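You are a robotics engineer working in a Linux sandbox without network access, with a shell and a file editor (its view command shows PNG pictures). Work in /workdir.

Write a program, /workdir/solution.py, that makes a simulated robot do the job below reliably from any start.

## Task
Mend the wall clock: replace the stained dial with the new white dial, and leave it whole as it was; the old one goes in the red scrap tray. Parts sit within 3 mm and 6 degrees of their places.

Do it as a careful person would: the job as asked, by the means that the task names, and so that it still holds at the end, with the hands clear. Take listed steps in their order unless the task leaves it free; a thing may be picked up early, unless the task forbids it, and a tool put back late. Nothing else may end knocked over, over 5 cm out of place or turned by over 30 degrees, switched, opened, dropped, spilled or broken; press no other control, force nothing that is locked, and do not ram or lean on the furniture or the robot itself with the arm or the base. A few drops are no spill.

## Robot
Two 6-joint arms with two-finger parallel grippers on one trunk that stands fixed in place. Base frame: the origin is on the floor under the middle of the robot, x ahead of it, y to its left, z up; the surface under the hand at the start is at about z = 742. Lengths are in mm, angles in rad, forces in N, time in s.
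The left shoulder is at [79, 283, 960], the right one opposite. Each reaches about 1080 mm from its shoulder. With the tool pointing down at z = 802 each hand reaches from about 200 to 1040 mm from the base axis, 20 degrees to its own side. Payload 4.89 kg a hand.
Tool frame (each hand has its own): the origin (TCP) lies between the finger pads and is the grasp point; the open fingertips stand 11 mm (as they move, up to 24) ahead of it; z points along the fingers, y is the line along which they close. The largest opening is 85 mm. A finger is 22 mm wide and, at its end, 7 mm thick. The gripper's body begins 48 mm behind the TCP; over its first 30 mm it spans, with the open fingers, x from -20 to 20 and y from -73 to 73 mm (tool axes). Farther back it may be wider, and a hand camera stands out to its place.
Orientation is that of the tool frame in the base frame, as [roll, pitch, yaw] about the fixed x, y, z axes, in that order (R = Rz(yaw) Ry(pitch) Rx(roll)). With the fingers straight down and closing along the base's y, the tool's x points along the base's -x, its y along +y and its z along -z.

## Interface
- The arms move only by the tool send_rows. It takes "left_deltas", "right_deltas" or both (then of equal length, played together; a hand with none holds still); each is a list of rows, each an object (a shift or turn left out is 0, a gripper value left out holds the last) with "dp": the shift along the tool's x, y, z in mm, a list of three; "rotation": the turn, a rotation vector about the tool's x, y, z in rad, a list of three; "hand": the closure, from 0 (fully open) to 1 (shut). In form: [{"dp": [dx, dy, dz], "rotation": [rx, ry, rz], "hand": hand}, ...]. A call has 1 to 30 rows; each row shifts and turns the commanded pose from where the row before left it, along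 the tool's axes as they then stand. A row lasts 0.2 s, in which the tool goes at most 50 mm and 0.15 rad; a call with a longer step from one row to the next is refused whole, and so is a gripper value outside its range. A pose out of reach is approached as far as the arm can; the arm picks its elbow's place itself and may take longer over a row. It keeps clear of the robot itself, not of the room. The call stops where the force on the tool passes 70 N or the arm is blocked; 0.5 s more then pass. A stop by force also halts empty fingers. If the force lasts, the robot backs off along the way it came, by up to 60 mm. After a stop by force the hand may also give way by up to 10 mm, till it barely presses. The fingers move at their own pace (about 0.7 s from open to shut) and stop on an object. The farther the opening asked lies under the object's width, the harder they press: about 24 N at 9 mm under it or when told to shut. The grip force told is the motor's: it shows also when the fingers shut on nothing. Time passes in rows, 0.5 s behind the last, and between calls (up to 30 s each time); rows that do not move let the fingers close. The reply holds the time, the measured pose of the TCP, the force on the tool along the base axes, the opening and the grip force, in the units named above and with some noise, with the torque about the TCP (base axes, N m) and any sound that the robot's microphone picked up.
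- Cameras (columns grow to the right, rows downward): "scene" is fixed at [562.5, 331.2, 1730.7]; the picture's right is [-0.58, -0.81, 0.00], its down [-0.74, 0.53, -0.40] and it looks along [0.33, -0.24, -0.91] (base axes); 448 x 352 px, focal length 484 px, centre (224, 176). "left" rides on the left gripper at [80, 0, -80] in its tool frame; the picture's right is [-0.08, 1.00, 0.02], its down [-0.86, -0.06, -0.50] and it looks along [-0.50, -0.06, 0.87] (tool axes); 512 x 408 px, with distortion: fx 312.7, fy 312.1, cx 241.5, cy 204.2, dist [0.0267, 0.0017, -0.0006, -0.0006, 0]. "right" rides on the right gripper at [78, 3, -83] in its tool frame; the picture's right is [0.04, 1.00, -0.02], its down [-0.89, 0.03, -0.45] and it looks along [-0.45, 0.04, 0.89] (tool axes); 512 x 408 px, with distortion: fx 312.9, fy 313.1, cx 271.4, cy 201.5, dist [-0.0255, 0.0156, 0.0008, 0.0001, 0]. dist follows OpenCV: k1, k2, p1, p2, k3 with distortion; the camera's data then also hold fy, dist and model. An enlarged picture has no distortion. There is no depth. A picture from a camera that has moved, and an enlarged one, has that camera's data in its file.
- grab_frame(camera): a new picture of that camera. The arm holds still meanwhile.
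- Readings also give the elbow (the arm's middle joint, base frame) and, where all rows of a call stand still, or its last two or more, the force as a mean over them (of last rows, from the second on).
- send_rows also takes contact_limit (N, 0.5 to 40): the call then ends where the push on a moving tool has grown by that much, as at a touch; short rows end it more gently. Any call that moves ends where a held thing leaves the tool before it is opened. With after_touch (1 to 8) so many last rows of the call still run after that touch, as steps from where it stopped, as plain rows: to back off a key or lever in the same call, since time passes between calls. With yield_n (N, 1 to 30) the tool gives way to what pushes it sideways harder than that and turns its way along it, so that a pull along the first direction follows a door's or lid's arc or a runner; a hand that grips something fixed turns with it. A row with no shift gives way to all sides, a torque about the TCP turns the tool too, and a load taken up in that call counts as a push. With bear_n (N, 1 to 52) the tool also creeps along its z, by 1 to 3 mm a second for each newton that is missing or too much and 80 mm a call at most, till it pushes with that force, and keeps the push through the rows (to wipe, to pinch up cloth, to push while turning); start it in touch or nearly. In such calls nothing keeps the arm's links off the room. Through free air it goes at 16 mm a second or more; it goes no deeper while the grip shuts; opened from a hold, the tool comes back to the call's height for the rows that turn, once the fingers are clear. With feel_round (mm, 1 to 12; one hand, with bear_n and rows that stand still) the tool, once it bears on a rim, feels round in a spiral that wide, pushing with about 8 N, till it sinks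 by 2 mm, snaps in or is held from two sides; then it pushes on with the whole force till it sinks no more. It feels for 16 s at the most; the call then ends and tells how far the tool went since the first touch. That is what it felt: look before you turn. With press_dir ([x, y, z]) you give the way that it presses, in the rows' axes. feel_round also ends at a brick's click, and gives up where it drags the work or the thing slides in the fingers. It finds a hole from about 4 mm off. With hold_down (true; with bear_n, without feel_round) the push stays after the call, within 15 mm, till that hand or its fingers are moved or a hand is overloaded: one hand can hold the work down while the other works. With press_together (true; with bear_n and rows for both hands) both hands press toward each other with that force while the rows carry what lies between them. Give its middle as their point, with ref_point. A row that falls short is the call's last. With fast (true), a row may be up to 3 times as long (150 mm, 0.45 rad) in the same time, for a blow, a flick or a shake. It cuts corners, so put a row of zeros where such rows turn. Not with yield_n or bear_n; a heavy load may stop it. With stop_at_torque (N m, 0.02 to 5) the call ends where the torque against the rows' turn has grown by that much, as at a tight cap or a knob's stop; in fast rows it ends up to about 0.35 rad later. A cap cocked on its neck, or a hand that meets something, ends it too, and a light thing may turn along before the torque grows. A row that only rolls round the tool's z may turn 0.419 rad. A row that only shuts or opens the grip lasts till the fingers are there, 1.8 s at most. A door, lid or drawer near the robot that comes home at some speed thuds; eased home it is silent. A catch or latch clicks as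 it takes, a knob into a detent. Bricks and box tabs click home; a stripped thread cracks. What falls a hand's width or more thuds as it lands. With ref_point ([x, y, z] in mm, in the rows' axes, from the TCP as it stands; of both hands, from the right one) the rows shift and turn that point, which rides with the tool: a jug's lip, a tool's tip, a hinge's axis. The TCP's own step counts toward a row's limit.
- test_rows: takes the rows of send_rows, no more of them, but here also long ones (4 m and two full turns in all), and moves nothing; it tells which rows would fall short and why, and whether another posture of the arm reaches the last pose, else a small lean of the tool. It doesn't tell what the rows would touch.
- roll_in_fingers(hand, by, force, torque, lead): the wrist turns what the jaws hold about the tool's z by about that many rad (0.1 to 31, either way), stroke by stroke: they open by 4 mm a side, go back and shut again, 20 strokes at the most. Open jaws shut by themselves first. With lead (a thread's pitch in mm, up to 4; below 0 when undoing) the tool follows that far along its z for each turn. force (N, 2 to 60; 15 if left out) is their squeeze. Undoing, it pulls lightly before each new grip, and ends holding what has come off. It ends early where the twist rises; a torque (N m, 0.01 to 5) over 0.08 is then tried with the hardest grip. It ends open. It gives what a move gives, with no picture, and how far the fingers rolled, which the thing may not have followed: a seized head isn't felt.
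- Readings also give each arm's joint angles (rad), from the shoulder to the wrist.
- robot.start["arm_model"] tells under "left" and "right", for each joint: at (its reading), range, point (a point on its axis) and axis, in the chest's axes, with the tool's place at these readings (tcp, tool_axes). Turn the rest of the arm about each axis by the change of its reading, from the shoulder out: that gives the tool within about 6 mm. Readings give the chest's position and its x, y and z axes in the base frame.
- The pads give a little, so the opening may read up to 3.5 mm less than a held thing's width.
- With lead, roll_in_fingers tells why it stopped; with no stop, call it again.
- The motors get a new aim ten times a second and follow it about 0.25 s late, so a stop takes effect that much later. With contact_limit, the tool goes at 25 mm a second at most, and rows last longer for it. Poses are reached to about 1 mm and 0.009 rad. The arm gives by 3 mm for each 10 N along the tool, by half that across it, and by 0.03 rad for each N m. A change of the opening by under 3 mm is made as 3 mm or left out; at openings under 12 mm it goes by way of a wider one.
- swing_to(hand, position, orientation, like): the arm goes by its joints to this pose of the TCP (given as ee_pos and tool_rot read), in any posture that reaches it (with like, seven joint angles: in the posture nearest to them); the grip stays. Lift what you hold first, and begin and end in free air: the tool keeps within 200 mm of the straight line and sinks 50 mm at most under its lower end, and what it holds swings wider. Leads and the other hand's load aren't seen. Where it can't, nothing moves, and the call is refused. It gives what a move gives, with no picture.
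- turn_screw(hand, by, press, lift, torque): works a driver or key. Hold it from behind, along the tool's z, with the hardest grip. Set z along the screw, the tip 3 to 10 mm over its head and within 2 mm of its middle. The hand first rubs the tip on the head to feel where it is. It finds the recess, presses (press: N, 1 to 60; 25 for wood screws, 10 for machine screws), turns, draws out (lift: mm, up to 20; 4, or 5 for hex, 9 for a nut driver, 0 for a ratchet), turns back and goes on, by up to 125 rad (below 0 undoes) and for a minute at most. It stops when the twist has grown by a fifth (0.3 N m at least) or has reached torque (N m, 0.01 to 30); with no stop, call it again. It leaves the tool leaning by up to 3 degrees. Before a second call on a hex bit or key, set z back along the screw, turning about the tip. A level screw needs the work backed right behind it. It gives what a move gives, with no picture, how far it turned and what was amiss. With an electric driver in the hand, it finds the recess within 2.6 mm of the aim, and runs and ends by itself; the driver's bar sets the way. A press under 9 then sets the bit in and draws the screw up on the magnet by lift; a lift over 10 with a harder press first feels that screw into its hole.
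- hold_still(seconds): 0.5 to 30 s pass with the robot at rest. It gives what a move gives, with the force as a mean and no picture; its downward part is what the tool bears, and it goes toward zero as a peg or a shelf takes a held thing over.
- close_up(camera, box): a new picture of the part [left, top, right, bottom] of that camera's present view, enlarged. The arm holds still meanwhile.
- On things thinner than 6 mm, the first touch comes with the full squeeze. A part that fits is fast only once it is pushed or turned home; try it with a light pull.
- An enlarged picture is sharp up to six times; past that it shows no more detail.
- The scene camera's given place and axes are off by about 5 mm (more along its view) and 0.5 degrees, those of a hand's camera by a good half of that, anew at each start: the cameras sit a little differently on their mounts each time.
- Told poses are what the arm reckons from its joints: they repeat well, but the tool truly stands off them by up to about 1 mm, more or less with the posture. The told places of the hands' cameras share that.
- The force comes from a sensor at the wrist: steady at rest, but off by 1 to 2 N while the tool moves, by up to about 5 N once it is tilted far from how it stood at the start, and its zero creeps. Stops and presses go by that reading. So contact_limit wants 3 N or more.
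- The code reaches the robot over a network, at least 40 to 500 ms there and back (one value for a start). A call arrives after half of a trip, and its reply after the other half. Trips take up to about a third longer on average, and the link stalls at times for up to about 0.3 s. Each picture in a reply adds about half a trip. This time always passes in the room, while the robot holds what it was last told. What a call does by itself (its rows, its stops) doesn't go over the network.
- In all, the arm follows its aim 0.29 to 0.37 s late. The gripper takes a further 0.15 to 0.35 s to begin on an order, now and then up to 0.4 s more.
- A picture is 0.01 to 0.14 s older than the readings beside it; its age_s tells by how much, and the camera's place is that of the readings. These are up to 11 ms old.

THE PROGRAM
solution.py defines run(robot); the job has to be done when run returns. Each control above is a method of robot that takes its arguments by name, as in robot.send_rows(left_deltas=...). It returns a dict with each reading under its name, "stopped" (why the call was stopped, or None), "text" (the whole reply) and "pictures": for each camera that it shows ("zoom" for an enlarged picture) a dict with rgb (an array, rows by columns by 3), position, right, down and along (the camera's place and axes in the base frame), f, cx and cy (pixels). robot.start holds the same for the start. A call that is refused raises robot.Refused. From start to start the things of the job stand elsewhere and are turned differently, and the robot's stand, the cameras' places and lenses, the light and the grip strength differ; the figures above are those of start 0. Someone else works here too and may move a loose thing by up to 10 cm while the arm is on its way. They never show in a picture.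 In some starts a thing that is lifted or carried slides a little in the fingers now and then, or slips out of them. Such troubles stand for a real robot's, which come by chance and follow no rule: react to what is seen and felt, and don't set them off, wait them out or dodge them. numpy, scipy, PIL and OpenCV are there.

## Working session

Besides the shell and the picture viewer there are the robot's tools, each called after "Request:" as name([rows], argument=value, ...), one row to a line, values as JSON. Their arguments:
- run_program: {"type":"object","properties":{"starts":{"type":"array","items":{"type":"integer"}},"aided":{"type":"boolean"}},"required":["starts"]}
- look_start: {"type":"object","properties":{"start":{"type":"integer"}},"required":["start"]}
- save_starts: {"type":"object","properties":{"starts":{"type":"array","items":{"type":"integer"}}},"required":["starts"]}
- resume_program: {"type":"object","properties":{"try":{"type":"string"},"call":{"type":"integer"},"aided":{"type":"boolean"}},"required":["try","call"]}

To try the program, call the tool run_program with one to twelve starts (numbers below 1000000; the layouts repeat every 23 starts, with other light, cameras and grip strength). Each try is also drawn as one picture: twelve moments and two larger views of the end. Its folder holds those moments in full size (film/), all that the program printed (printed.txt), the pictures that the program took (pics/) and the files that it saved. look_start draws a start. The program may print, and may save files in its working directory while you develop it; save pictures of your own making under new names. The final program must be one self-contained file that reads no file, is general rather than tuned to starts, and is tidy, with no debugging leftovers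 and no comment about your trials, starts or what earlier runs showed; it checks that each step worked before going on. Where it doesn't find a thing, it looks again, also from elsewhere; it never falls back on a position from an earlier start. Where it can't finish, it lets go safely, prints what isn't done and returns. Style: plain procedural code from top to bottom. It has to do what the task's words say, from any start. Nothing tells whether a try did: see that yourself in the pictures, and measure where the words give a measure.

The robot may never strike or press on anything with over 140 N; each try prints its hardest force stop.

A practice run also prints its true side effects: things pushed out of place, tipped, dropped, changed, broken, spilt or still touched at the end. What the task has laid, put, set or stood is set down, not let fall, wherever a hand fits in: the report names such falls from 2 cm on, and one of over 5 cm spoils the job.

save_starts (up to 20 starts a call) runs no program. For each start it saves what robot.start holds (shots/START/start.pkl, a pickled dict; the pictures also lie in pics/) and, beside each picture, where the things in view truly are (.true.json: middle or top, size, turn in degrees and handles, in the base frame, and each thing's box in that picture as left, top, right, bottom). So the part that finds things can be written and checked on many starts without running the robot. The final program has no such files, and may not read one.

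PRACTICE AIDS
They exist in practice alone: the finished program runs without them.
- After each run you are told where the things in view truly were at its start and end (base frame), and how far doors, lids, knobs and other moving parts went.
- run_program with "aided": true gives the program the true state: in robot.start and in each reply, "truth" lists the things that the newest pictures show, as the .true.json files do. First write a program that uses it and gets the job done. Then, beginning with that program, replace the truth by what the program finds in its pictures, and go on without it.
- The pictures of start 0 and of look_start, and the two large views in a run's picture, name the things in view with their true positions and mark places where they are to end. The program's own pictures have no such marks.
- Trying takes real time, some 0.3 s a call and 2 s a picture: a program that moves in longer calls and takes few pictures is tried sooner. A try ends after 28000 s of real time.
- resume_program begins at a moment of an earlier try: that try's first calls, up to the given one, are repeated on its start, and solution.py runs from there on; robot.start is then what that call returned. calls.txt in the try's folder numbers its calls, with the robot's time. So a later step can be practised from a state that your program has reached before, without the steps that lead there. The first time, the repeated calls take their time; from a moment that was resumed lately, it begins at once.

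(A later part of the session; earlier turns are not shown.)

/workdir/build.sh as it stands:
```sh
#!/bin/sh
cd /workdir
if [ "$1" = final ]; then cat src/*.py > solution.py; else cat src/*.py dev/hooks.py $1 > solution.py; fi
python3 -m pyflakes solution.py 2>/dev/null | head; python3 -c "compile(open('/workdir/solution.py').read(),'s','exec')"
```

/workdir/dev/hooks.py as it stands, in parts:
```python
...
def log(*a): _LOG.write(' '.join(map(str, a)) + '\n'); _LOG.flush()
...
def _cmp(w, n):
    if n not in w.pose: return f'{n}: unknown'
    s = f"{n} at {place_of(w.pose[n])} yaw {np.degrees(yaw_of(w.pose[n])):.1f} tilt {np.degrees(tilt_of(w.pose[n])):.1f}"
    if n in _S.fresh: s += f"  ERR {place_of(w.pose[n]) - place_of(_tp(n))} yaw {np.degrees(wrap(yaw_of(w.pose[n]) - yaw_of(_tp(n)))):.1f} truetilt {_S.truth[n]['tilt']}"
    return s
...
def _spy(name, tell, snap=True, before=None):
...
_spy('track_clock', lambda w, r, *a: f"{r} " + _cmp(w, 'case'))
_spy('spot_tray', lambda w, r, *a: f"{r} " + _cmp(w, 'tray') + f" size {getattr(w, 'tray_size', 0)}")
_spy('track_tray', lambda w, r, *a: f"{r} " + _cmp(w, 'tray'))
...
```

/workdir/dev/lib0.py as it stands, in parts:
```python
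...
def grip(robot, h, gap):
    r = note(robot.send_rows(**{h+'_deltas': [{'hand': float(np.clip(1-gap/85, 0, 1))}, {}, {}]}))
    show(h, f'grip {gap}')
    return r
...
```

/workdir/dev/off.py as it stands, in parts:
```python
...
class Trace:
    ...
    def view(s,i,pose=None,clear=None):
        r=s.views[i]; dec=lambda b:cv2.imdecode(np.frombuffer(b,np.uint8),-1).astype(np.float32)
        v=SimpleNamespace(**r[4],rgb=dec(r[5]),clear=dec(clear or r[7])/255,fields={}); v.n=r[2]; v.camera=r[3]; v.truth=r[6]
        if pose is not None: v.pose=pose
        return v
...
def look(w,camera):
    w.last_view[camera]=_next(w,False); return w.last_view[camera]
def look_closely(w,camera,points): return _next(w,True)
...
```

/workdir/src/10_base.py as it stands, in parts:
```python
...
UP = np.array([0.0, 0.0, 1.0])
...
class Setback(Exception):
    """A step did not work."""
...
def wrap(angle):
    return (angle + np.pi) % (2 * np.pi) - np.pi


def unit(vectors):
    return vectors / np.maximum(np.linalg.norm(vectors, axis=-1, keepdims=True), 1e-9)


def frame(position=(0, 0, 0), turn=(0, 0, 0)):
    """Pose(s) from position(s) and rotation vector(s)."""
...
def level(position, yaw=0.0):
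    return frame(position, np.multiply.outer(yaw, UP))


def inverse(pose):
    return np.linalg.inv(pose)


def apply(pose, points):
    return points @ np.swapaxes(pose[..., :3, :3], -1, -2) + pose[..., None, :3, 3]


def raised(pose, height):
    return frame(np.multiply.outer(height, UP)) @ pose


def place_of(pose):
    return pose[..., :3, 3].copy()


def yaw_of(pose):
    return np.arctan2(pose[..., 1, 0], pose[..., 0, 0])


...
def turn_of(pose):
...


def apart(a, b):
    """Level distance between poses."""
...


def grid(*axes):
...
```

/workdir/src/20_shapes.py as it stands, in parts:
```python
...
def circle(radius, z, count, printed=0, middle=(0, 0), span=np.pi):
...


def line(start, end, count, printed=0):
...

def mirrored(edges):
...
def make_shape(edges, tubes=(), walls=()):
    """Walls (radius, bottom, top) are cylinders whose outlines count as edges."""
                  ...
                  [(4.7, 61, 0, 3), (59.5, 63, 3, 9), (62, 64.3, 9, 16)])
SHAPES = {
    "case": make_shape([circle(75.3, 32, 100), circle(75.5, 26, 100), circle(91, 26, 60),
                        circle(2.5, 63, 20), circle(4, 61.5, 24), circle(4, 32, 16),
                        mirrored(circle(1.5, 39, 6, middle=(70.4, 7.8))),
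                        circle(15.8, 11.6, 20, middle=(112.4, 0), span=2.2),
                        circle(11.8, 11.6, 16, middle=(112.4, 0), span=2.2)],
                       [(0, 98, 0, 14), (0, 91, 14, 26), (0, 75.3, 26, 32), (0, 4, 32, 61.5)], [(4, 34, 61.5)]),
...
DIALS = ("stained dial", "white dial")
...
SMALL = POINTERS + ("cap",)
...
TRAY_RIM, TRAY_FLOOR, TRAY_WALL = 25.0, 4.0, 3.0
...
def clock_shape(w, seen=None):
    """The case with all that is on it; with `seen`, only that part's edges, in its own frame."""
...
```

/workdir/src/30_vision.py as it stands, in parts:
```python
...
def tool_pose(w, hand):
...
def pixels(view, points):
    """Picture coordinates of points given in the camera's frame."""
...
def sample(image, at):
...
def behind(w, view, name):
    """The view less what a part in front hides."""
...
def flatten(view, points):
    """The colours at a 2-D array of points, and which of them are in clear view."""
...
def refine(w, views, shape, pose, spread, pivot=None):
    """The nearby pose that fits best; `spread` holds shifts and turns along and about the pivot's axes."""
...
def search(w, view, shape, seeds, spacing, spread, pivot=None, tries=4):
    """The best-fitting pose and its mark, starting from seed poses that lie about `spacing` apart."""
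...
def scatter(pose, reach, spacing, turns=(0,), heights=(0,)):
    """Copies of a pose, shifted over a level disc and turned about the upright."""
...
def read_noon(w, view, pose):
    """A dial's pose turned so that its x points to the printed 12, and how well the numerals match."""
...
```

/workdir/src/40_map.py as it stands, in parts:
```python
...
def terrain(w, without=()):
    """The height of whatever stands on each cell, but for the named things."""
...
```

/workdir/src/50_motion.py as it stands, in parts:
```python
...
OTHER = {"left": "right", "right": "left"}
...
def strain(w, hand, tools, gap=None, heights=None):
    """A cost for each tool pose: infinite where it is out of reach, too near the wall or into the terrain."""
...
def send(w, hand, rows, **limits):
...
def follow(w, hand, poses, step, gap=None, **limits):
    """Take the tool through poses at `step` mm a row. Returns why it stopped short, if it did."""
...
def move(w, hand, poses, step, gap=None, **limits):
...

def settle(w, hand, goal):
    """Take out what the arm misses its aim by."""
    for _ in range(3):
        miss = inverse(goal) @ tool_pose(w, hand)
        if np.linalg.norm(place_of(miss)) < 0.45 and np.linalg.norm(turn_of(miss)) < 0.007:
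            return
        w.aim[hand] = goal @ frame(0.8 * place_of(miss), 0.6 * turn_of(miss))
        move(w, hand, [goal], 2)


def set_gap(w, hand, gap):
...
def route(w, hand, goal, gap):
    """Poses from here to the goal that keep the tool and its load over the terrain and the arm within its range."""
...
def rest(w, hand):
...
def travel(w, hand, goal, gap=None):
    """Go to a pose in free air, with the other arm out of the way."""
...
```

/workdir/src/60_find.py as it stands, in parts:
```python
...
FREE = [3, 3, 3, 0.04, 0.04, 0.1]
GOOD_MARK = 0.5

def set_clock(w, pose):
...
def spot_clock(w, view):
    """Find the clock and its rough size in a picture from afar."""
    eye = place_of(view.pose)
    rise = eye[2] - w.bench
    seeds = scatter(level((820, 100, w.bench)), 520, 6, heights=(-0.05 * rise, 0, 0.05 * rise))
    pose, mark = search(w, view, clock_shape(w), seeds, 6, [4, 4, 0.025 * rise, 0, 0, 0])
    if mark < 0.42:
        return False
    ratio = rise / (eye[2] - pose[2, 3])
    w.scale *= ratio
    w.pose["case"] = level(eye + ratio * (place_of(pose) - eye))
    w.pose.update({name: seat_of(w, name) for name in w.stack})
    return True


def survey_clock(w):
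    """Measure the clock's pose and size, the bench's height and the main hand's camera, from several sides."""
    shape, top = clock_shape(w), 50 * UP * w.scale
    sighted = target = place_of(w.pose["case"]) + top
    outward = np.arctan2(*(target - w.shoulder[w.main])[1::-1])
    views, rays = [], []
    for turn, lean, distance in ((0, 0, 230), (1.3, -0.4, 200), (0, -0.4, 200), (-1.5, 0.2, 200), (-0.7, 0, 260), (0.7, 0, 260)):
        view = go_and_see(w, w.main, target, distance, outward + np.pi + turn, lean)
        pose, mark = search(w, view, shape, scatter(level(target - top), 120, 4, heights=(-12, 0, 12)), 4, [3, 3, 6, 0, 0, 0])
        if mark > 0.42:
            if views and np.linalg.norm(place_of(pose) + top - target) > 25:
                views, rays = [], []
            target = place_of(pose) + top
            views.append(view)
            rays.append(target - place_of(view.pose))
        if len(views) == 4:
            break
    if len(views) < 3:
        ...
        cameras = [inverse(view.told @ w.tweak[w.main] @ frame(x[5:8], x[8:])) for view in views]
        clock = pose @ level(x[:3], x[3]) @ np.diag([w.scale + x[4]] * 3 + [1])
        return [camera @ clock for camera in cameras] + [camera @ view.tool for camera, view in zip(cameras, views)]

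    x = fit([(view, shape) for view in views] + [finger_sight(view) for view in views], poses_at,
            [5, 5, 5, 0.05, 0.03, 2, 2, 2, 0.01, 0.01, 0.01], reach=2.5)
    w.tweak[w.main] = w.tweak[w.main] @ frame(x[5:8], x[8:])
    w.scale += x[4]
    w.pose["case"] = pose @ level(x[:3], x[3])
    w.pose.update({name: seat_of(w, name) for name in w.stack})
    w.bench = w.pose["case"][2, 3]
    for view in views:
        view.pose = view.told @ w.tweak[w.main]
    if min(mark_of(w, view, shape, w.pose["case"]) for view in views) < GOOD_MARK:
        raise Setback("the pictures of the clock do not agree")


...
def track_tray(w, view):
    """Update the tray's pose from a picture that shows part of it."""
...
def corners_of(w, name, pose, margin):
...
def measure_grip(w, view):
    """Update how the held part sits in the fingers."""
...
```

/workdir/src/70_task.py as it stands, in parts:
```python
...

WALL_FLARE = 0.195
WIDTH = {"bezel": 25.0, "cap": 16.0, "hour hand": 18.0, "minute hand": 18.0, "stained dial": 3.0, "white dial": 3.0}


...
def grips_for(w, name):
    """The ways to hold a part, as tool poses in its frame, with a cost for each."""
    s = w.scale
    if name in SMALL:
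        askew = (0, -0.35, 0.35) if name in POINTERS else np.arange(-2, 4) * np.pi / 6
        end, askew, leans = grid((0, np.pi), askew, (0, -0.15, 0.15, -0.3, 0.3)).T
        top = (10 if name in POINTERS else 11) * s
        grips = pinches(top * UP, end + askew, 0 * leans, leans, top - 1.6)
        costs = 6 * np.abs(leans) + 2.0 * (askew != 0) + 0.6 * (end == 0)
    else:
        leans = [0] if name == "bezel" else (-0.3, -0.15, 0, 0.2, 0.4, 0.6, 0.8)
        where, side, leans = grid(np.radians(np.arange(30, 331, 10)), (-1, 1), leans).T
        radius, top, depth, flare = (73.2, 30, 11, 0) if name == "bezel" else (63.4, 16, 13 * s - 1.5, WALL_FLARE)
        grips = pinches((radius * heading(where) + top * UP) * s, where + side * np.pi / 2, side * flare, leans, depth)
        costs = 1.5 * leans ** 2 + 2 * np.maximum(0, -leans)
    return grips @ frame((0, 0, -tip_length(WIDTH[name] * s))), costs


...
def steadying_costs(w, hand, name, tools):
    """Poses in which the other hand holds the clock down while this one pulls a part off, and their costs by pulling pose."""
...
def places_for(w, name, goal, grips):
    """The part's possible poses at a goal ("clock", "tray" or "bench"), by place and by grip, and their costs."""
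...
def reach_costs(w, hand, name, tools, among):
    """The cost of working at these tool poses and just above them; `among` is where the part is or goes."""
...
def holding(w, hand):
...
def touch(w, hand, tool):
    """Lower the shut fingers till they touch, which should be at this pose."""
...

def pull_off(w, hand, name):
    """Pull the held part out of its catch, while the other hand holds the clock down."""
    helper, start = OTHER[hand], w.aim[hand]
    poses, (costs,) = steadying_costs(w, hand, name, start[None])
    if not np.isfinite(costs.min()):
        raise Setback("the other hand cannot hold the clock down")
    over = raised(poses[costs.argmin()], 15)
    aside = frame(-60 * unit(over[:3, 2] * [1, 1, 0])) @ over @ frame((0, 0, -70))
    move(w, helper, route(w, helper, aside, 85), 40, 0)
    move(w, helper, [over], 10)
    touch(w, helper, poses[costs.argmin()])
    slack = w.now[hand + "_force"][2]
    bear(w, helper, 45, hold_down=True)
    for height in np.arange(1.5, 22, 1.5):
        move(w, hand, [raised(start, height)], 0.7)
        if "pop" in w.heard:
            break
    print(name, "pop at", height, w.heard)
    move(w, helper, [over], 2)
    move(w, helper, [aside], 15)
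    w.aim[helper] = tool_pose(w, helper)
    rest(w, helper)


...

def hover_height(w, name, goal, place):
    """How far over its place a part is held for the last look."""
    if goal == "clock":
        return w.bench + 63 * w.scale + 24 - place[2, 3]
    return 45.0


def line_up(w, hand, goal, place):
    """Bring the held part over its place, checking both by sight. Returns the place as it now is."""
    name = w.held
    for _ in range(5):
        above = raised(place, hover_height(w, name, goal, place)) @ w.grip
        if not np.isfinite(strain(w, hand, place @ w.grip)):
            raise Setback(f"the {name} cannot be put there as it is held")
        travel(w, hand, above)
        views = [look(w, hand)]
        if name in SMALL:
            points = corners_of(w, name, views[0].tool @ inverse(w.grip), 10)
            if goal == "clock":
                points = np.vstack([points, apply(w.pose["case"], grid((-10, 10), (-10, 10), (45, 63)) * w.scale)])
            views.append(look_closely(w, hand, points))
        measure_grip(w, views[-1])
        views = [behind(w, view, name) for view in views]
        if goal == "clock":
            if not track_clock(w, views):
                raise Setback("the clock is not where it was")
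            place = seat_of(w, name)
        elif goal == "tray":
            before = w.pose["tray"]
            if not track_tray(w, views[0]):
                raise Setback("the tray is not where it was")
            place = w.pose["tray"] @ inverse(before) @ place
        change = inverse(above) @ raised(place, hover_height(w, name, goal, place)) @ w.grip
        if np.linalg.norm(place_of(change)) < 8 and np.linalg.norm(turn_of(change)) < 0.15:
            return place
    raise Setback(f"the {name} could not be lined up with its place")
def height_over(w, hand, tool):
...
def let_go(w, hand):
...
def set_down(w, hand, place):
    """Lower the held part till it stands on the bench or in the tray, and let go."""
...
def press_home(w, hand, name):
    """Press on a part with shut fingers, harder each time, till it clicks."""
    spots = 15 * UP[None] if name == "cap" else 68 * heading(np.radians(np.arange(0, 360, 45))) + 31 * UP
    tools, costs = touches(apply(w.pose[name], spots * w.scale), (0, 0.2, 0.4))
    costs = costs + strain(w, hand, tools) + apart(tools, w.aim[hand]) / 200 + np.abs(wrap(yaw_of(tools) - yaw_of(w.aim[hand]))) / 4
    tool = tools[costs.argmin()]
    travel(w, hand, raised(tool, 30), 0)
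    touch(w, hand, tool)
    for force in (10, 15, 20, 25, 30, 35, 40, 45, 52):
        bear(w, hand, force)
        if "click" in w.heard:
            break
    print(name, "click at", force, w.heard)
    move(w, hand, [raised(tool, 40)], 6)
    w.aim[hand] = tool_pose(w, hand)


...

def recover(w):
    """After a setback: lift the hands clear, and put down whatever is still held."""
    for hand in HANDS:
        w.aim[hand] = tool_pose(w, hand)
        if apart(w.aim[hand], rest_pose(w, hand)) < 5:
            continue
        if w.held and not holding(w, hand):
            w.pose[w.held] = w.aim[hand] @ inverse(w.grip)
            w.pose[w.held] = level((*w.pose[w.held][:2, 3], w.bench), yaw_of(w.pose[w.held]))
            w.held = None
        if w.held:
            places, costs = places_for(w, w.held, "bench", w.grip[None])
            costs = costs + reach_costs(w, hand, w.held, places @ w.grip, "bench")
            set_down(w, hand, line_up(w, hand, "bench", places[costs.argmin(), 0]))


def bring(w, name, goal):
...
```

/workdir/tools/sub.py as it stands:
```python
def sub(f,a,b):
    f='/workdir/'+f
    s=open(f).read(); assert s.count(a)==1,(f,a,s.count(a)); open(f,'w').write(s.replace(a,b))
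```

View /workdir/tmp/a.png

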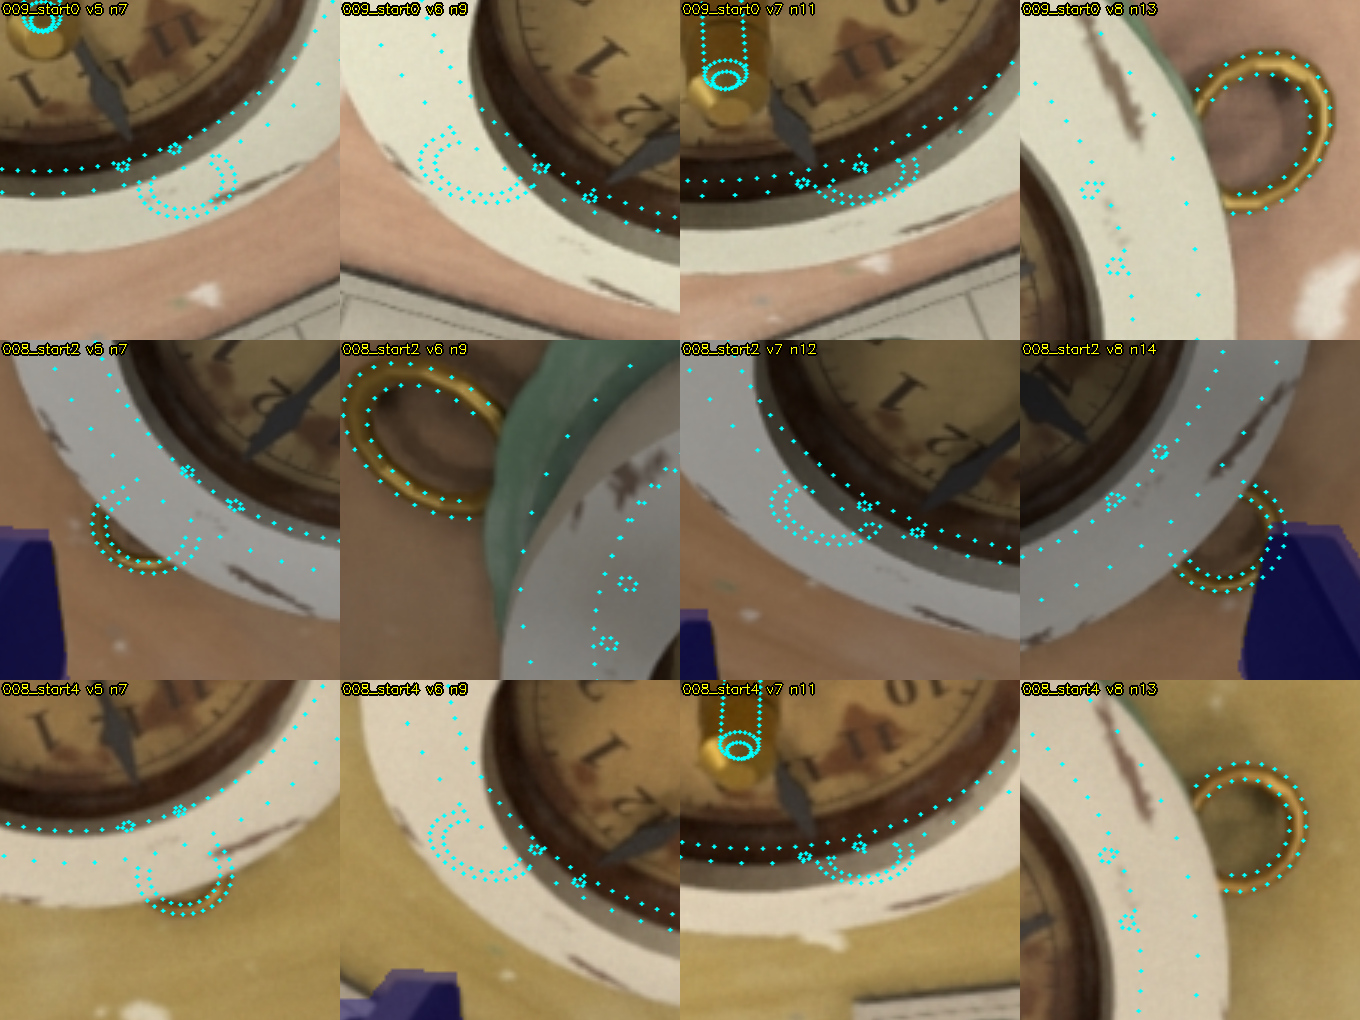

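```bash
cd /workdir
python3 - <<'E'
import sys,re; sys.path.insert(0,'tools')
from sub import sub
def swap(f,name,new):
    s=open(f).read(); a=s.index(f'def {name}('); m=re.search(r'\n\n\n(?=\S)|\n*\Z',s[a:]); open(f,'w').write(s[:a]+new.strip('\n')+s[a+m.start():])
open('tools/sub.py','a').write('''import re
def swap(f,name,new):
    f='/workdir/'+f
    s=open(f).read(); a=s.index(f'def {name}('); m=re.search(r'\\n\\n\\n(?=\\S)|\\n*\\Z',s[a:]); open(f,'w').write(s[:a]+new.strip('\\n')+s[a+m.start():])
''')
f='src/20_shapes.py'
sub(f,'''SHAPES = {
''','''# The two pins that take the dial's tab, and the hanging loop: they mark 12 o'clock on the case.
NOON_MARKS = np.vstack([mirrored(circle(1.5, 39, 6, middle=(70.4, 7.8))), circle(15.8, 11.6, 24, middle=(112.4, 0), span=2.2),
                        circle(11.8, 11.6, 20, middle=(112.4, 0), span=2.2)])
SHAPES = {
''')
sub(f,'''circle(4, 32, 16),
                        mirrored(circle(1.5, 39, 6, middle=(70.4, 7.8))),
                        circle(15.8, 11.6, 20, middle=(112.4, 0), span=2.2),
                        circle(11.8, 11.6, 16, middle=(112.4, 0), span=2.2)],''','''circle(4, 32, 16), NOON_MARKS],''')
swap('src/60_find.py','track_clock','''
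def read_clock_turn(w, view):
    """Update how the clock is turned, from its dial or else from the case's own marks."""
    dials = [name for name in w.stack if name in DIALS]
    if dials:
        pose, match = read_noon(w, view, w.pose[dials[0]])
        pose = refine(w, [view], clock_shape(w), pose @ inverse(w.pose[dials[0]]) @ w.pose["case"], [0, 0, 0, 0, 0, 0.02])
        sure = match > 0.3
    else:
        marks = make_shape([NOON_MARKS], SHAPES["case"].tubes)
        turned = scatter(w.pose["case"], 0, 1, np.arange(-0.7, 0.7, 0.01))
        pose, mark = search(w, view, marks, turned, 1.5, [0.3, 0.3, 0, 0, 0, 0.01], tries=2)
        sure = mark > GOOD_MARK
    if sure:
        set_clock(w, level(place_of(w.pose["case"]), yaw_of(pose)))
        w.turn_read_at = w.pose["case"]
    return sure


def track_clock(w, views):
    """Update the clock's pose from these pictures, the first of them a wide one. Returns whether it is now known."""
    shape = clock_shape(w)
    for reach, spacing in ((4, 2), (140, 4)):
        pose, mark = search(w, views[0], shape, scatter(w.pose["case"], reach, spacing), spacing, [2, 2, 0, 0, 0, 0], tries=1 + reach // 40)
        if mark > FAIR_MARK:
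            break
    else:
        return False
    post_in_view = flatten(views[0], apply(pose, 63 * w.scale * UP[None])[None])[1].all()
    if not post_in_view and apart(pose, w.pose["case"]) < 4:
        return True
    set_clock(w, pose)
    if apart(pose, w.turn_read_at) > 2.5 and not read_clock_turn(w, views[0]):
        return False
    set_clock(w, refine(w, views, shape, w.pose["case"], [1, 1, 0, 0, 0, 0]))
    return post_in_view
''')
sub('src/60_find.py','GOOD_MARK = 0.5','FAIR_MARK, GOOD_MARK = 0.42, 0.5')
s=open('src/60_find.py').read(); s=s.replace('mark < 0.42','mark < FAIR_MARK').replace('mark > 0.42','mark > FAIR_MARK'); open('src/60_find.py','w').write(s)
sub('src/60_find.py','    w.pose["case"] = pose @ level(x[:3], x[3])','    w.pose["case"] = w.turn_read_at = pose @ level(x[:3], x[3])')
swap('src/50_motion.py','settle','''
def settle(w, hand, goal):
    """Take out what the arm misses its aim by."""
    for _ in range(3):
        miss = inverse(goal) @ tool_pose(w, hand)
        if apart(goal, tool_pose(w, hand)) < 0.6 and np.linalg.norm(place_of(miss)) < 1 and np.linalg.norm(turn_of(miss)) < 0.008:
            return
        w.aim[hand] = goal @ frame(0.7 * place_of(miss), 0.6 * turn_of(miss))
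        move(w, hand, [goal], 2)
''')
f='src/70_task.py'
sub(f,'costs = 1.5 * leans ** 2 + 2','costs = 4 * leans ** 2 + 2')
swap(f,'bear','''
def bear(w, hand, force):
    """Press straight down with this force, till the hand is moved again."""
    send(w, hand, [{}] * 12, bear_n=force, press_dir=(-w.aim[hand][2, :3]).tolist(), hold_down=True)
    w.aim[hand] = raised(tool_pose(w, hand), -w.now[hand + "_force"][2] / ARM_STIFFNESS)
''')
sub(f,'WALL_FLARE = 0.195\n','WALL_FLARE = 0.195\nARM_STIFFNESS = 2.2\n')
swap(f,'pull_off','''
def pull(w, hand, start, most):
    """Pull the held part up from where it was gripped, with up to about this force. Returns whether it came free."""
    for height in np.arange(max(0, w.aim[hand][2, 3] - start[2, 3]) + 2, 3.1 + most / ARM_STIFFNESS, 2):
        move(w, hand, [raised(start, height)], 0.7)
        if "pop" in w.heard or height_over(w, hand, start) > max(3.2, height - 2):
            return True
    return False


def pull_off(w, hand, name):
    """Pull the held part out of its catch, while the other hand holds the clock down."""
    helper, start = OTHER[hand], w.aim[hand]
    poses, (costs,) = steadying_costs(w, hand, name, start[None])
    if not np.isfinite(costs.min()):
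        raise Setback("the other hand cannot hold the clock down")
    over = raised(poses[costs.argmin()], 10)
    aside = frame(-50 * unit(over[:3, 2] * [1, 1, 0])) @ over @ frame((0, 0, -80))
    move(w, helper, route(w, helper, aside, 85), 40, 0)
    free = False
    try:
        move(w, helper, [over @ frame((0, 0, -45)), over], 5, contact_limit=8)
        touch(w, helper, poses[costs.argmin()])
        for force in (20, 50):
            if not free:
                bear(w, helper, force)
                free = pull(w, hand, start, 0.8 * force)
    finally:
        follow(w, hand, [raised(start, 4 * free)], 2)
        follow(w, helper, [over], 3)
        follow(w, helper, [over @ frame((0, 0, -45)), aside], 12)
        w.aim[helper] = tool_pose(w, helper)
        rest(w, helper)
    if not free:
        raise Setback(f"the {name} did not come off")
''')
sub(f,'''def line_up(''','''def look_past_load(w, hand, goal):
    """Measure how the held part sits. Returns the pictures, less what that part hides."""
    views = [look(w, hand)]
    if w.held in SMALL:
        points = corners_of(w, w.held, views[0].tool @ inverse(w.grip), 10)
        if goal == "clock":
            points = np.vstack([points, apply(w.pose["case"], grid((-10, 10), (-10, 10), (45, 63)) * w.scale)])
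        views.append(look_closely(w, hand, points))
    measure_grip(w, views[-1])
    return [behind(w, view, w.held) for view in views]


def vantage(w, hand, view, above, goal):
    """A tool pose near `above` from which fingers and load, as this view shows them, hide least of the goal."""
    if goal == "tray":
        groups = [apply(w.pose["tray"], grid((-0.5, 0, 0.5), (-0.5, 0, 0.5), [1]) * [*w.tray_size, TRAY_RIM])] * 3
    else:
        groups = [apply(w.pose["case"], edges[:, :3] * w.scale) for edges in (line(32 * UP, 66 * UP, 5), NOON_MARKS, circle(75, 32, 20))]
    tools = scatter(above, 160, 20, (0, -0.6, 0.6), (0, 40, 80))
    cameras = inverse(tools @ inverse(view.tool) @ view.pose)
    clear = cv2.erode(view.clear, np.ones((21, 21)))
    hidden = sum(1 - sample(clear, pixels(view, apply(cameras, points))).mean(1) for points in groups)
    costs = (strain(w, hand, tools, 0, terrain(w, [w.held])) + 5 * hidden + apart(tools, above) / 200 + apart(tools, w.aim[hand]) / 400
             + np.abs(wrap(yaw_of(tools) - yaw_of(above))) + (tools[:, 2, 3] - above[2, 3]) / 50)
    return tools[costs.argmin()]


def line_up(''')
swap(f,'line_up','''
def line_up(w, hand, goal, place):
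    """Bring the held part over its place, checking both by sight. Returns the place as it now is."""
    name, host = w.held, {"clock": "case", "tray": "tray"}.get(goal)
    on_host = inverse(w.pose[host]) @ place if host else None
    goal_known = not (goal == "clock" and name in DIALS)
    views = None if goal_known else look_past_load(w, hand, None)
    for _ in range(7):
        above = raised(place, hover_height(w, goal, place)) @ w.grip
        if not np.isfinite(strain(w, hand, place @ w.grip)):
            raise Setback(f"the {name} cannot be put there as it is held")
        travel(w, hand, above if goal_known else vantage(w, hand, views[0], above, goal))
        views = look_past_load(w, hand, goal)
        if host:
            goal_known = track_clock(w, views) if goal == "clock" else track_tray(w, views[0])
            place = w.pose[host] @ on_host
        change = inverse(w.aim[hand]) @ raised(place, hover_height(w, goal, place)) @ w.grip
        if goal_known and np.linalg.norm(place_of(change)) < 8 and np.linalg.norm(turn_of(change)) < 0.15:
            return place
    raise Setback(f"the {name} could not be lined up with its place")
''')
sub(f,'def hover_height(w, name, goal, place)','def hover_height(w, goal, place)')
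swap(f,'recover','''
def recover(w):
    """After a setback: put down whatever is still held."""
    hand, name = w.holder, w.held
    if name is None:
        return
    if name in w.stack:
        let_go(w, hand)
    elif not holding(w, hand):
        pose = tool_pose(w, hand) @ inverse(w.grip)
        w.pose[name], w.held = level((*pose[:2, 3], w.bench), yaw_of(pose)), None
    else:
        places, costs = places_for(w, name, "bench", w.grip[None])
        costs = costs + reach_costs(w, hand, name, places @ w.grip, "bench")
        set_down(w, hand, line_up(w, hand, "bench", places[costs.argmin(), 0]))
''')
sub(f,'for force in (10, 15, 20,','for force in (8, 12, 16, 20,')
sub('dev/hooks.py',"_spy('spot_tray'","_spy('read_clock_turn', lambda w, r, *a: f\"{r} \" + _cmp(w, 'case'))\n_spy('spot_tray'")
E
./build.sh
```

```text
(no output)
```

Request:
run_program(starts=[0,1,2,4], aided=true)

```text
start 0: the program ran to its end; ended at 553 s after 292 calls; force stops 0; side effects: none; picture: runs/010_start0/film.png
truly, at the start (base frame, mm): clock case middle [869.0, 41.0, 775.0], turned -99.0 degrees; white dial middle [885.0, -181.0, 750.0], turned 91.0 degrees; hour hand middle [852.0, 30.0, 784.0], turned 171.0 degrees; minute hand middle [878.0, 40.0, 794.0], turned -99.0 degrees; brass hand cap middle [854.0, 44.0, 808.0], turned -99.0 degrees; cream bezel middle [854.0, 44.0, 786.0], turned -99.0 degrees; stained dial middle [859.0, 43.0, 784.0], turned -99.0 degrees; scrap top [914.0, 304.0, 746.0], turned -104.0 degrees; red scrap tray middle [914.0, 304.0, 755.0], turned -104.0 degrees; green paint sample middle [648.0, -467.0, 761.0], turned -127.0 degrees
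truly, at the end (base frame, mm): clock case middle [870.0, 41.0, 775.0], turned -99.0 degrees; white dial middle [860.0, 43.0, 784.0], turned -98.0 degrees; hour hand middle [853.0, 30.0, 784.0], turned 171.0 degrees; minute hand middle [878.0, 40.0, 794.0], turned -99.0 degrees; brass hand cap middle [855.0, 44.0, 808.0], turned -98.0 degrees; cream bezel middle [855.0, 43.0, 786.0], turned -99.0 degrees; stained dial middle [921.0, 314.0, 754.0], turned -64.0 degrees; scrap top [914.0, 304.0, 746.0], turned -104.0 degrees; green paint sample middle [648.0, -467.0, 761.0], turned -127.0 degrees
[175] hour hand: the hour hand did not go down to its seat
[257] cap click at 52 heard: snap
[290] bezel click at 52

start 1: the program ran to its end; ended at 570 s after 251 calls; force stops 0; side effects: ck cap is still touched; picture: runs/010_start1/film.png
truly, at the start (base frame, mm): clock case middle [904.0, 160.0, 774.0], turned -110.0 degrees; white dial middle [896.0, 497.0, 749.0], turned 150.0 degrees; hour hand middle [885.0, 151.0, 782.0], turned 160.0 degrees; minute hand middle [912.0, 157.0, 793.0], turned -110.0 degrees; brass hand cap middle [890.0, 165.0, 806.0], turned -110.0 degrees; cream bezel middle [890.0, 165.0, 785.0], turned -110.0 degrees; stained dial middle [894.0, 163.0, 782.0], turned -110.0 degrees; scrap top [875.0, -155.0, 745.0], turned -85.0 degrees; green paint sample middle [764.0, -296.0, 760.0], turned -60.0 degrees; red scrap tray middle [875.0, -155.0, 753.0], turned -85.0 degrees
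truly, at the end (base frame, mm): clock case middle [446.0, 272.0, 1009.0], turned -88.0 degrees; white dial middle [896.0, 497.0, 749.0], turned 150.0 degrees; hour hand middle [432.0, 256.0, 1017.0], turned -175.0 degrees; minute hand middle [454.0, 271.0, 1028.0], turned -87.0 degrees; brass hand cap middle [431.0, 270.0, 1042.0], turned -101.0 degrees; cream bezel middle [773.0, 358.0, 758.0], turned -110.0 degrees; stained dial middle [435.0, 270.0, 1018.0], turned -88.0 degrees; scrap top [875.0, -155.0, 745.0], turned -85.0 degrees
[74] cap: the cap did not come off
[102] cap: the cap did not come off
[130] cap: the cap did not come off
[161] cap: the cap did not come off
[190] cap: the cap did not come off
[219] cap: the cap did not come off
[250] cap: the cap did not come off
[250] Stopped: the cap could not be brought to the bench. Not done: cap to the bench, minute hand to the bench, hour hand to the bench, stained dial to the tray, white dial to the clock, hour hand to the clock, minute hand to the clock, cap to the clock, bezel to the clock

start 2: the program ran to its end; ended at 596 s after 268 calls; force stops 0; side effects: none; picture: runs/010_start2/film.png
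truly, at the start (base frame, mm): clock case middle [835.0, -49.0, 777.0], turned -99.0 degrees; white dial middle [767.0, -277.0, 755.0], turned 170.0 degrees; hour hand middle [819.0, -60.0, 786.0], turned 171.0 degrees; minute hand middle [843.0, -50.0, 795.0], turned -99.0 degrees; brass hand cap middle [821.0, -47.0, 808.0], turned -99.0 degrees; cream bezel middle [821.0, -47.0, 788.0], turned -99.0 degrees; stained dial middle [825.0, -48.0, 786.0], turned -99.0 degrees; scrap top [943.0, 232.0, 751.0], turned -94.0 degrees; green paint sample middle [617.0, -455.0, 769.0], turned -136.0 degrees; fern stamp middle [723.0, -507.0, 759.0], turned -64.0 degrees
truly, at the end (base frame, mm): clock case middle [835.0, -49.0, 777.0], turned -99.0 degrees; white dial middle [825.0, -47.0, 786.0], turned -99.0 degrees; hour hand middle [819.0, -60.0, 786.0], turned 172.0 degrees; minute hand middle [842.0, -51.0, 795.0], turned -101.0 degrees; brass hand cap middle [821.0, -47.0, 808.0], turned -100.0 degrees; cream bezel middle [821.0, -47.0, 789.0], turned -99.0 degrees; stained dial middle [942.0, 238.0, 759.0], turned -84.0 degrees; scrap top [943.0, 232.0, 751.0], turned -94.0 degrees; green paint sample middle [617.0, -455.0, 769.0], turned -136.0 degrees
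[233] cap click at 52 heard: snap
[266] bezel click at 52

start 4: the program ran to its end; ended at 247 s after 159 calls; force stops 0; side effects: none; picture: runs/010_start4/film.png
truly, at the start (base frame, mm): clock case middle [856.0, 131.0, 772.0], turned -82.0 degrees; white dial middle [905.0, -155.0, 747.0], turned 100.0 degrees; hour hand middle [843.0, 115.0, 781.0], turned -172.0 degrees; minute hand middle [864.0, 132.0, 792.0], turned -82.0 degrees; brass hand cap middle [841.0, 129.0, 806.0], turned -82.0 degrees; cream bezel middle [841.0, 129.0, 783.0], turned -82.0 degrees; stained dial middle [845.0, 129.0, 781.0], turned -82.0 degrees; scrap top [909.0, 462.0, 743.0], turned -98.0 degrees
truly, at the end (base frame, mm): clock case middle [856.0, 131.0, 772.0], turned -82.0 degrees; white dial middle [905.0, -155.0, 747.0], turned 100.0 degrees; hour hand middle [843.0, 114.0, 781.0], turned -172.0 degrees; minute hand middle [864.0, 132.0, 792.0], turned -82.0 degrees; brass hand cap middle [840.0, 129.0, 806.0], turned -82.0 degrees; cream bezel middle [840.0, 128.0, 785.0], turned -85.0 degrees; stained dial middle [845.0, 129.0, 781.0], turned -82.0 degrees; scrap top [909.0, 462.0, 743.0], turned -98.0 degrees; green paint sample middle [749.0, -346.0, 760.0], turned -74.0 degrees
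[38] bezel: stopped in row 11 (left hand): the held thing left the tool; the commanded pose is now the measured one
[58] bezel: the bezel was never where it had been seen
[78] bezel: the bezel was never where it had been seen
[98] bezel: the bezel was never where it had been seen
[118] bezel: the bezel was never where it had been seen
[138] bezel: the bezel was never where it had been seen
[158] bezel: the bezel was never where it had been seen
[158] Stopped: the bezel could not be brought to the bench. Not done: bezel to the bench, cap to the bench, minute hand to the bench, hour hand to the bench, stained dial to the tray, white dial to the clock, hour hand to the clock, minute hand to the clock, cap to the clock, bezel to the clock
```

```bash
cd /workdir && cat > tools/f.sh <<'E'
f() { awk -v a=$2 -v b=$3 '{ if (match($0,/#[0-9]+/)) n=substr($0,RSTART+1,RLENGTH-1)+0; if (n>=a && n<=b) print }' /workdir/runs/$1/log.txt | sed 's/^ *//; s/stopped in row/ST/; s/; the commanded pose.*measured one//; s/ ([a-z]* hand): the force on the tool changed by as much as was asked//; s/.contact_limit.: /lim/; s/, /,/g; s/  */ /g; s/ \[[0-9.]*s\]//' | cut -c1-200; }
g() { f "$@" | grep -v '^search\|^read_noon'; }
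E
. tools/f.sh; g 010_start0 166 175; echo; g 010_start0 238 258; echo; g 010_start0 272 291; echo; g 010_start1 50 76; echo; g 010_start4 30 42;  grep -h heard runs/010_start2/log.txt | cut -c1-200
```

```text
#166 t=317 l 2r p=[676.7,44.8,767.4] F=[0.3,0.1,0.5] gap=18.9/25 
#167 t=318 l 6r p=[676.5,44.7,786.9] F=[0.0,0.1,-1.3] gap=18.9/24 
-- line_up
#168 t=320 l 4r p=[676.2,44.7,817.4] F=[0.1,0.6,-1.4] gap=18.9/24 
#169 t=323 l 9r p=[856.5,42.7,857.2] F=[0.3,1.0,-0.6] gap=18.9/24 
measure_grip hour hand at [856.92 41.98 831.18] yaw -99.8 tilt 0.9 ERR [ 0.49 -0.81 -0.82] yaw 0.2 truetilt 0 intool [-0.73 0.01 26.15]
track_clock True case at [854.81 43.41 741.56] yaw -8.9 tilt 0.0 ERR [ 1.12 -1.01 -0.44] yaw 0.1 truetilt 0
-- mount
#172 t=324 l 3r p=[855.3,44.9,852.2] F=[0.1,0.6,-0.3] gap=18.9/24 
#173 t=326 l 5r {lim6} p=[855.8,43.9,837.0] F=[-0.1,0.3,-0.9] gap=18.9/24 
#174 t=327 l 2r p=[854.9,44.2,837.0] F=[0.4,0.4,-0.9] gap=18.9/23 
#175 t=330 l 20r {lim7} p=[854.7,43.9,830.4] F=[0.2,0.3,-0.7] gap=18.9/23 ST 8; the commanded pose now li 
!!! hour hand: the hour hand did not go down to its seat
-- line_up

#238 t=422 l 3r p=[855.4,43.7,853.3] F=[1.1,-0.1,-0.5] gap=16.8/24 
#239 t=424 l 6r {lim6} p=[855.1,43.7,837.0] F=[0.5,-0.2,-0.9] gap=16.8/24 
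#240 t=429 l 19r {lim8} p=[855.5,43.2,826.9] F=[-0.7,0.5,6.3] gap=16.8/24 
#241 t=431 l 2r p=[855.4,43.2,827.1] F=[0.8,-0.3,-0.7] gap=30.8/0 
#242 t=433 l 9r p=[854.8,43.6,878.0] F=[0.6,-0.2,-0.9] gap=30.8/0 
track_clock True case at [855.11 43.14 741.56] yaw -8.9 tilt 0.0 ERR [ 1.42 -1.28 -0.44] yaw 0.1 truetilt 0
inspect cap at [855.06 43.08 800.08] yaw -8.9 tilt 0.3 ERR [ 0.06 -0.92 -0.92] yaw -0.9 truetilt 0 seat [0.08 0.09 0.29 0. ]
-- press_home
#245 t=436 l 6r p=[855.7,43.0,868.9] F=[0.8,0.1,-0.7] gap=0.0/20 
#246 t=438 l 7r {lim5} p=[855.6,42.9,846.7] F=[1.4,-0.3,-1.1] gap=0.0/20 
#247 t=440 l 15r {lim4} p=[855.3,42.9,840.4] F=[1.1,-0.3,0.0] gap=0.0/18 ST 10; the commanded pose now l 
#248 t=444 l 12r {'bear_n': 8,'hold_down': True} p=[855.5,42.9,840.2] F=[-0.4,0.6,6.6] gap=0.0/14 
#249 t=447 l 12r {'bear_n': 12,'hold_down': True} p=[855.3,43.1,839.3] F=[-1.7,1.3,11.8] gap=0.0/14 ['heard: snap']
#250 t=450 l 12r {'bear_n': 16,'hold_down': True} p=[855.3,43.1,839.2] F=[-2.5,1.3,15.5] gap=0.0/14 
#251 t=453 l 12r {'bear_n': 20,'hold_down': True} p=[855.3,43.1,839.2] F=[-4.0,2.1,20.5] gap=0.0/14 
#252 t=456 l 12r {'bear_n': 25,'hold_down': True} p=[855.3,43.1,839.2] F=[-4.7,2.8,24.2] gap=0.0/14 
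#253 t=459 l 12r {'bear_n': 30,'hold_down': True} p=[855.4,43.0,839.2] F=[-5.8,3.0,29.2] gap=0.0/14 
#254 t=462 l 12r {'bear_n': 35,'hold_down': True} p=[855.5,43.0,839.2] F=[-6.9,3.3,34.2] gap=0.0/14 
#255 t=465 l 12r {'bear_n': 40,'hold_down': True} p=[855.6,42.9,839.1] F=[-8.9,4.1,41.0] gap=0.0/14 
#256 t=468 l 12r {'bear_n': 45,'hold_down': True} p=[855.7,42.9,839.1] F=[-10.0,4.6,46.2] gap=0.0/14 
#257 t=472 l 12r {'bear_n': 52,'hold_down': True} p=[855.7,42.9,839.1] F=[-11.1,5.3,53.2] gap=0.0/14 
!!! cap click at 52 heard: snap
#258 t=475 l 12r p=[855.5,43.1,873.5] F=[1.1,0.4,-1.1] gap=0.0/19 
===== bezel -> clock (call 258,t=474.6)
plan_move left -> clock [855.11 43.14 768.83] grip [-0. 76.79 43.94] lean 0.00

#272 t=498 l 2r p=[866.6,119.2,821.8] F=[0.8,0.0,-2.7] gap=28.1/24 
#273 t=502 l 17r {lim8} p=[866.4,119.8,813.2] F=[1.6,2.1,3.1] gap=28.1/24 
#274 t=505 l 2r p=[866.3,119.9,813.7] F=[0.5,-0.5,-0.9] gap=40.5/0 
#275 t=507 l 9r p=[866.1,119.2,866.0] F=[0.5,0.2,-1.0] gap=40.5/0 
track_clock True case at [854.41 43.5 741.56] yaw -8.9 tilt 0.0 ERR [-0.28 -0.93 -0.44] yaw 0.1 truetilt 0
inspect bezel at [854.09 43.34 770.26] yaw -8.9 tilt 0.1 ERR [ 0.09 -0.66 0.26] yaw -0.9 truetilt 0 seat [0.36 1.43 0.12 0. ]
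-- press_home
#277 t=509 l 6r p=[864.0,113.2,857.5] F=[0.6,0.2,-2.1] gap=0.0/16 
#278 t=512 l 7r {lim5} p=[864.1,113.3,834.6] F=[0.5,-0.7,-0.7] gap=0.0/17 
#279 t=513 l 2r p=[864.7,114.1,833.8] F=[0.3,-0.3,-1.2] gap=0.0/17 
#280 t=516 l 15r {lim4} p=[864.9,114.4,826.6] F=[1.3,-0.3,0.7] gap=0.0/17 ST 12; the commanded pose now l 
#281 t=519 l 12r {'bear_n': 8,'hold_down': True} p=[865.2,114.4,826.1] F=[-0.2,0.3,7.4] gap=0.0/17 
#282 t=522 l 12r {'bear_n': 12,'hold_down': True} p=[865.3,114.4,826.1] F=[0.1,2.4,12.6] gap=0.0/17 
#283 t=525 l 12r {'bear_n': 16,'hold_down': True} p=[865.3,114.3,826.0] F=[-0.6,2.6,15.8] gap=0.0/17 
#284 t=528 l 12r {'bear_n': 20,'hold_down': True} p=[865.5,114.3,826.0] F=[-2.6,1.5,19.7] gap=0.0/17 
#285 t=531 l 12r {'bear_n': 25,'hold_down': True} p=[865.5,114.2,825.9] F=[-2.7,3.1,24.7] gap=0.0/17 
#286 t=534 l 12r {'bear_n': 30,'hold_down': True} p=[865.6,114.1,825.9] F=[-3.8,3.8,30.1] gap=0.0/17 
#287 t=537 l 12r {'bear_n': 35,'hold_down': True} p=[865.7,114.1,825.9] F=[-5.2,3.9,35.2] gap=0.0/14 
#288 t=540 l 12r {'bear_n': 40,'hold_down': True} p=[865.7,114.1,825.8] F=[-4.2,2.8,39.7] gap=0.0/14 
#289 t=544 l 12r {'bear_n': 45,'hold_down': True} p=[865.8,113.8,825.5] F=[-5.7,3.1,44.8] gap=0.0/14 
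#290 t=547 l 12r {'bear_n': 52,'hold_down': True} p=[865.8,113.8,825.5] F=[-7.2,3.6,52.1] gap=0.0/14 
!!! bezel click at 52 
#291 t=550 l 12r p=[864.9,114.0,860.3] F=[0.6,-0.1,-1.0] gap=0.0/17 

#50 t=102 l 6r p=[888.0,163.5,844.0] F=[0.2,0.3,0.8] gap=31.3/0 
#51 t=103 l 2r p=[888.9,163.8,844.3] F=[-0.1,0.6,0.0] gap=31.3/0 
#52 t=106 l 7r {lim5} p=[888.9,163.8,824.4] F=[-0.2,0.1,-0.1] gap=31.3/0 
#53 t=107 l 2r p=[889.0,164.1,824.5] F=[0.0,1.3,0.7] gap=16.4/54 
-- pull_off
#54 t=112 r 19r p=[840.1,-3.2,853.5] F=[-3.0,-0.6,1.1] gap=0.0/44 
#55 t=118 r 27r {lim8} p=[870.6,110.1,809.9] F=[-2.7,-1.1,1.4] gap=0.0/44 
#56 t=119 r 2r {lim5} p=[870.7,110.1,806.5] F=[-3.0,-0.5,1.1] gap=0.0/44 
#57 t=121 r 2r p=[871.0,109.4,805.7] F=[-3.1,-0.2,1.0] gap=0.0/44 
#58 t=124 r 15r {lim4} p=[871.1,109.7,799.3] F=[-2.2,-0.3,2.3] gap=0.0/45 ST 11; the commanded pose now 
#59 t=127 r 12r {'bear_n': 20,'hold_down': True} p=[871.1,109.6,798.9] F=[-4.6,-0.4,19.0] gap=0.0/45 
#60 t=128 l 4r p=[888.9,164.1,824.5] F=[2.5,0.4,-3.4] gap=16.4/55 otherF=[-4.7,-0.5,19.0] [871.1,109.6,798.9] 
#61 t=130 l 4r p=[888.9,164.1,824.5] F=[3.3,0.1,-6.7] gap=16.4/55 otherF=[-4.8,-0.6,19.2] [871.2,109.6,798.9] 
#62 t=132 l 4r p=[888.9,164.0,824.7] F=[4.2,-0.3,-10.1] gap=16.4/55 otherF=[-5.0,-0.9,19.3] [871.2,109.5,798.9] 
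#63 t=133 l 4r p=[888.5,163.8,824.8] F=[4.6,-1.1,-13.2] gap=16.4/55 otherF=[-5.3,-0.7,19.6] [871.2,109.5,799.0] 
#64 t=135 l 4r p=[888.0,163.9,825.1] F=[3.1,-2.2,-16.8] gap=16.4/55 otherF=[-5.5,-0.7,19.5] [871.2,109.6,799.0] 
#65 t=138 r 12r {'bear_n': 50,'hold_down': True} p=[871.1,109.3,798.5] F=[-7.5,0.9,49.1] gap=0.0/45 otherF=[5.9,-2.0,-18.3] [887.9,163.6,825.6] 
#66 t=140 l 4r p=[887.8,163.4,825.8] F=[4.6,-1.1,-19.4] gap=16.4/54 otherF=[-7.1,0.5,49.2] [871.1,109.1,798.6] 
#67 t=141 l 4r p=[887.6,163.3,826.2] F=[7.0,-3.5,-23.2] gap=16.4/55 otherF=[-8.1,-0.6,49.3] [871.1,108.7,798.8] 
#68 t=143 l 4r p=[887.5,162.9,826.7] F=[6.5,-4.8,-27.7] gap=16.4/55 otherF=[-8.6,-1.2,49.6] [871.0,108.4,798.9] 
#69 t=144 l 4r p=[887.3,162.5,827.2] F=[6.9,-4.4,-29.5] gap=16.4/54 otherF=[-9.2,-1.8,48.9] [871.0,108.2,799.0] 
#70 t=146 l 4r p=[886.8,162.2,828.1] F=[7.1,-4.8,-32.1] gap=16.8/55 otherF=[-9.9,-2.2,49.6] [871.1,108.1,799.0] 
#71 t=149 l 12r p=[887.5,164.4,825.8] F=[-2.0,2.3,-6.0] gap=16.8/55 otherF=[-4.6,2.2,48.0] [871.4,109.6,798.5] 
#72 t=152 r 12r p=[871.7,109.5,803.1] F=[-2.6,-0.9,0.4] gap=0.0/44 
#73 t=156 r 12r p=[840.7,-2.6,849.0] F=[-2.5,-0.3,0.6] gap=0.0/44 
#74 t=160 r 19r p=[429.8,-269.4,1063.3] F=[0.0,0.9,-0.1] gap=0.0/45 
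!!! cap: the cap did not come off
#75 t=162 l 2r p=[888.6,163.8,825.9] F=[-0.2,0.0,0.3] gap=30.4/0 
#76 t=164 l 9r p=[888.7,163.7,880.7] F=[-0.5,0.0,-0.7] gap=30.4/0 
plan_move left -> bench [796. 20. 740.51] grip [-0. -0. 25.49] lean 0.00

#30 t=60 r 12r {'bear_n': 20,'hold_down': True} p=[840.7,116.8,837.0] F=[-3.6,-2.7,20.8] gap=0.0/32 
#31 t=61 l 4r p=[843.8,206.7,811.2] F=[3.1,0.3,-3.9] gap=27.2/42 otherF=[-3.3,-2.2,21.0] [840.7,116.8,837.0] 
#32 t=63 l 4r p=[843.8,206.7,811.2] F=[5.3,-0.4,-9.3] gap=27.2/42 otherF=[-3.6,-2.9,20.9] [840.7,116.8,837.0] 
#33 t=64 l 4r p=[843.8,206.7,818.4] F=[0.4,0.5,-1.8] gap=27.2/42 otherF=[-2.2,-2.1,20.7] [840.7,116.8,837.0] ['heard: pop']
#34 t=66 l 3r p=[843.4,206.8,816.0] F=[0.9,0.1,-1.9] gap=27.2/41 otherF=[-3.0,-2.3,20.4] [840.7,116.8,837.0] 
#35 t=68 r 8r p=[841.1,116.7,845.7] F=[0.3,-2.1,-0.3] gap=0.0/30 
#36 t=71 r 12r p=[841.2,5.7,896.8] F=[0.0,-1.4,0.2] gap=0.0/30 
#37 t=76 r 17r p=[430.7,-271.1,1062.0] F=[0.8,-0.4,0.0] gap=0.0/30 
#38 t=78 l 12r p=[844.1,207.1,857.4] F=[-0.4,0.7,-0.9] gap=0.0/23 ST 11 (left hand): the held thing left the tool 
!!! bezel: ST 11 (left hand): the held thing left the tool
plan_move left -> bench [700. 308. 738.72] grip [-26.69 -73.32 44.42] lean 0.00
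#39 t=80 l 6r p=[824.1,53.3,837.8] F=[0.3,-0.2,0.3] gap=40.4/0 
find_lying False bezel at [840.97 129.33 738.72] yaw 7.6 tilt 0.0 ERR [ 0.97 1.33 -28.28] yaw 2.6 truetilt 0
#41 t=83 l 5r p=[824.4,52.9,891.9] F=[0.2,0.6,0.1] gap=40.4/0 
#42 t=85 l 6r p=[814.7,131.9,915.3] F=[-0.2,0.3,0.4] gap=85.2/0 
find_lying True bezel at [841.56 128.42 739.16] yaw 7.6 tilt 0.0 ERR [ 1.56 0.42 -27.84] yaw 2.6 truetilt 0
plan_move left -> bench [700. 308. 738.72] grip [-26.69 -73.32 44.42] lean 0.00
      #35 t=77 r 4r  p=[822.4, -118.0, 817.7] F=[0.9, 1.9, -1.9] gap=24.8/42 otherF=[-1.5, 0.9, 20.5] [828.6, -2.7, 805.4]  ['heard: pop']
      #65 t=151 r 4r  p=[820.0, -53.0, 838.8] F=[1.2, 1.2, -0.1] gap=15.5/42 otherF=[-2.5, 0.8, 19.5] [831.0, 2.5, 803.8]  ['heard: pop']
      #224 t=474 r 12r {'bear_n': 8, 'hold_down': True} p=[821.3, -47.4, 838.2] F=[-1.1, -0.7, 7.9] gap=0.0/32  ['heard: snap']
!!! cap click at 52 heard: snap
```

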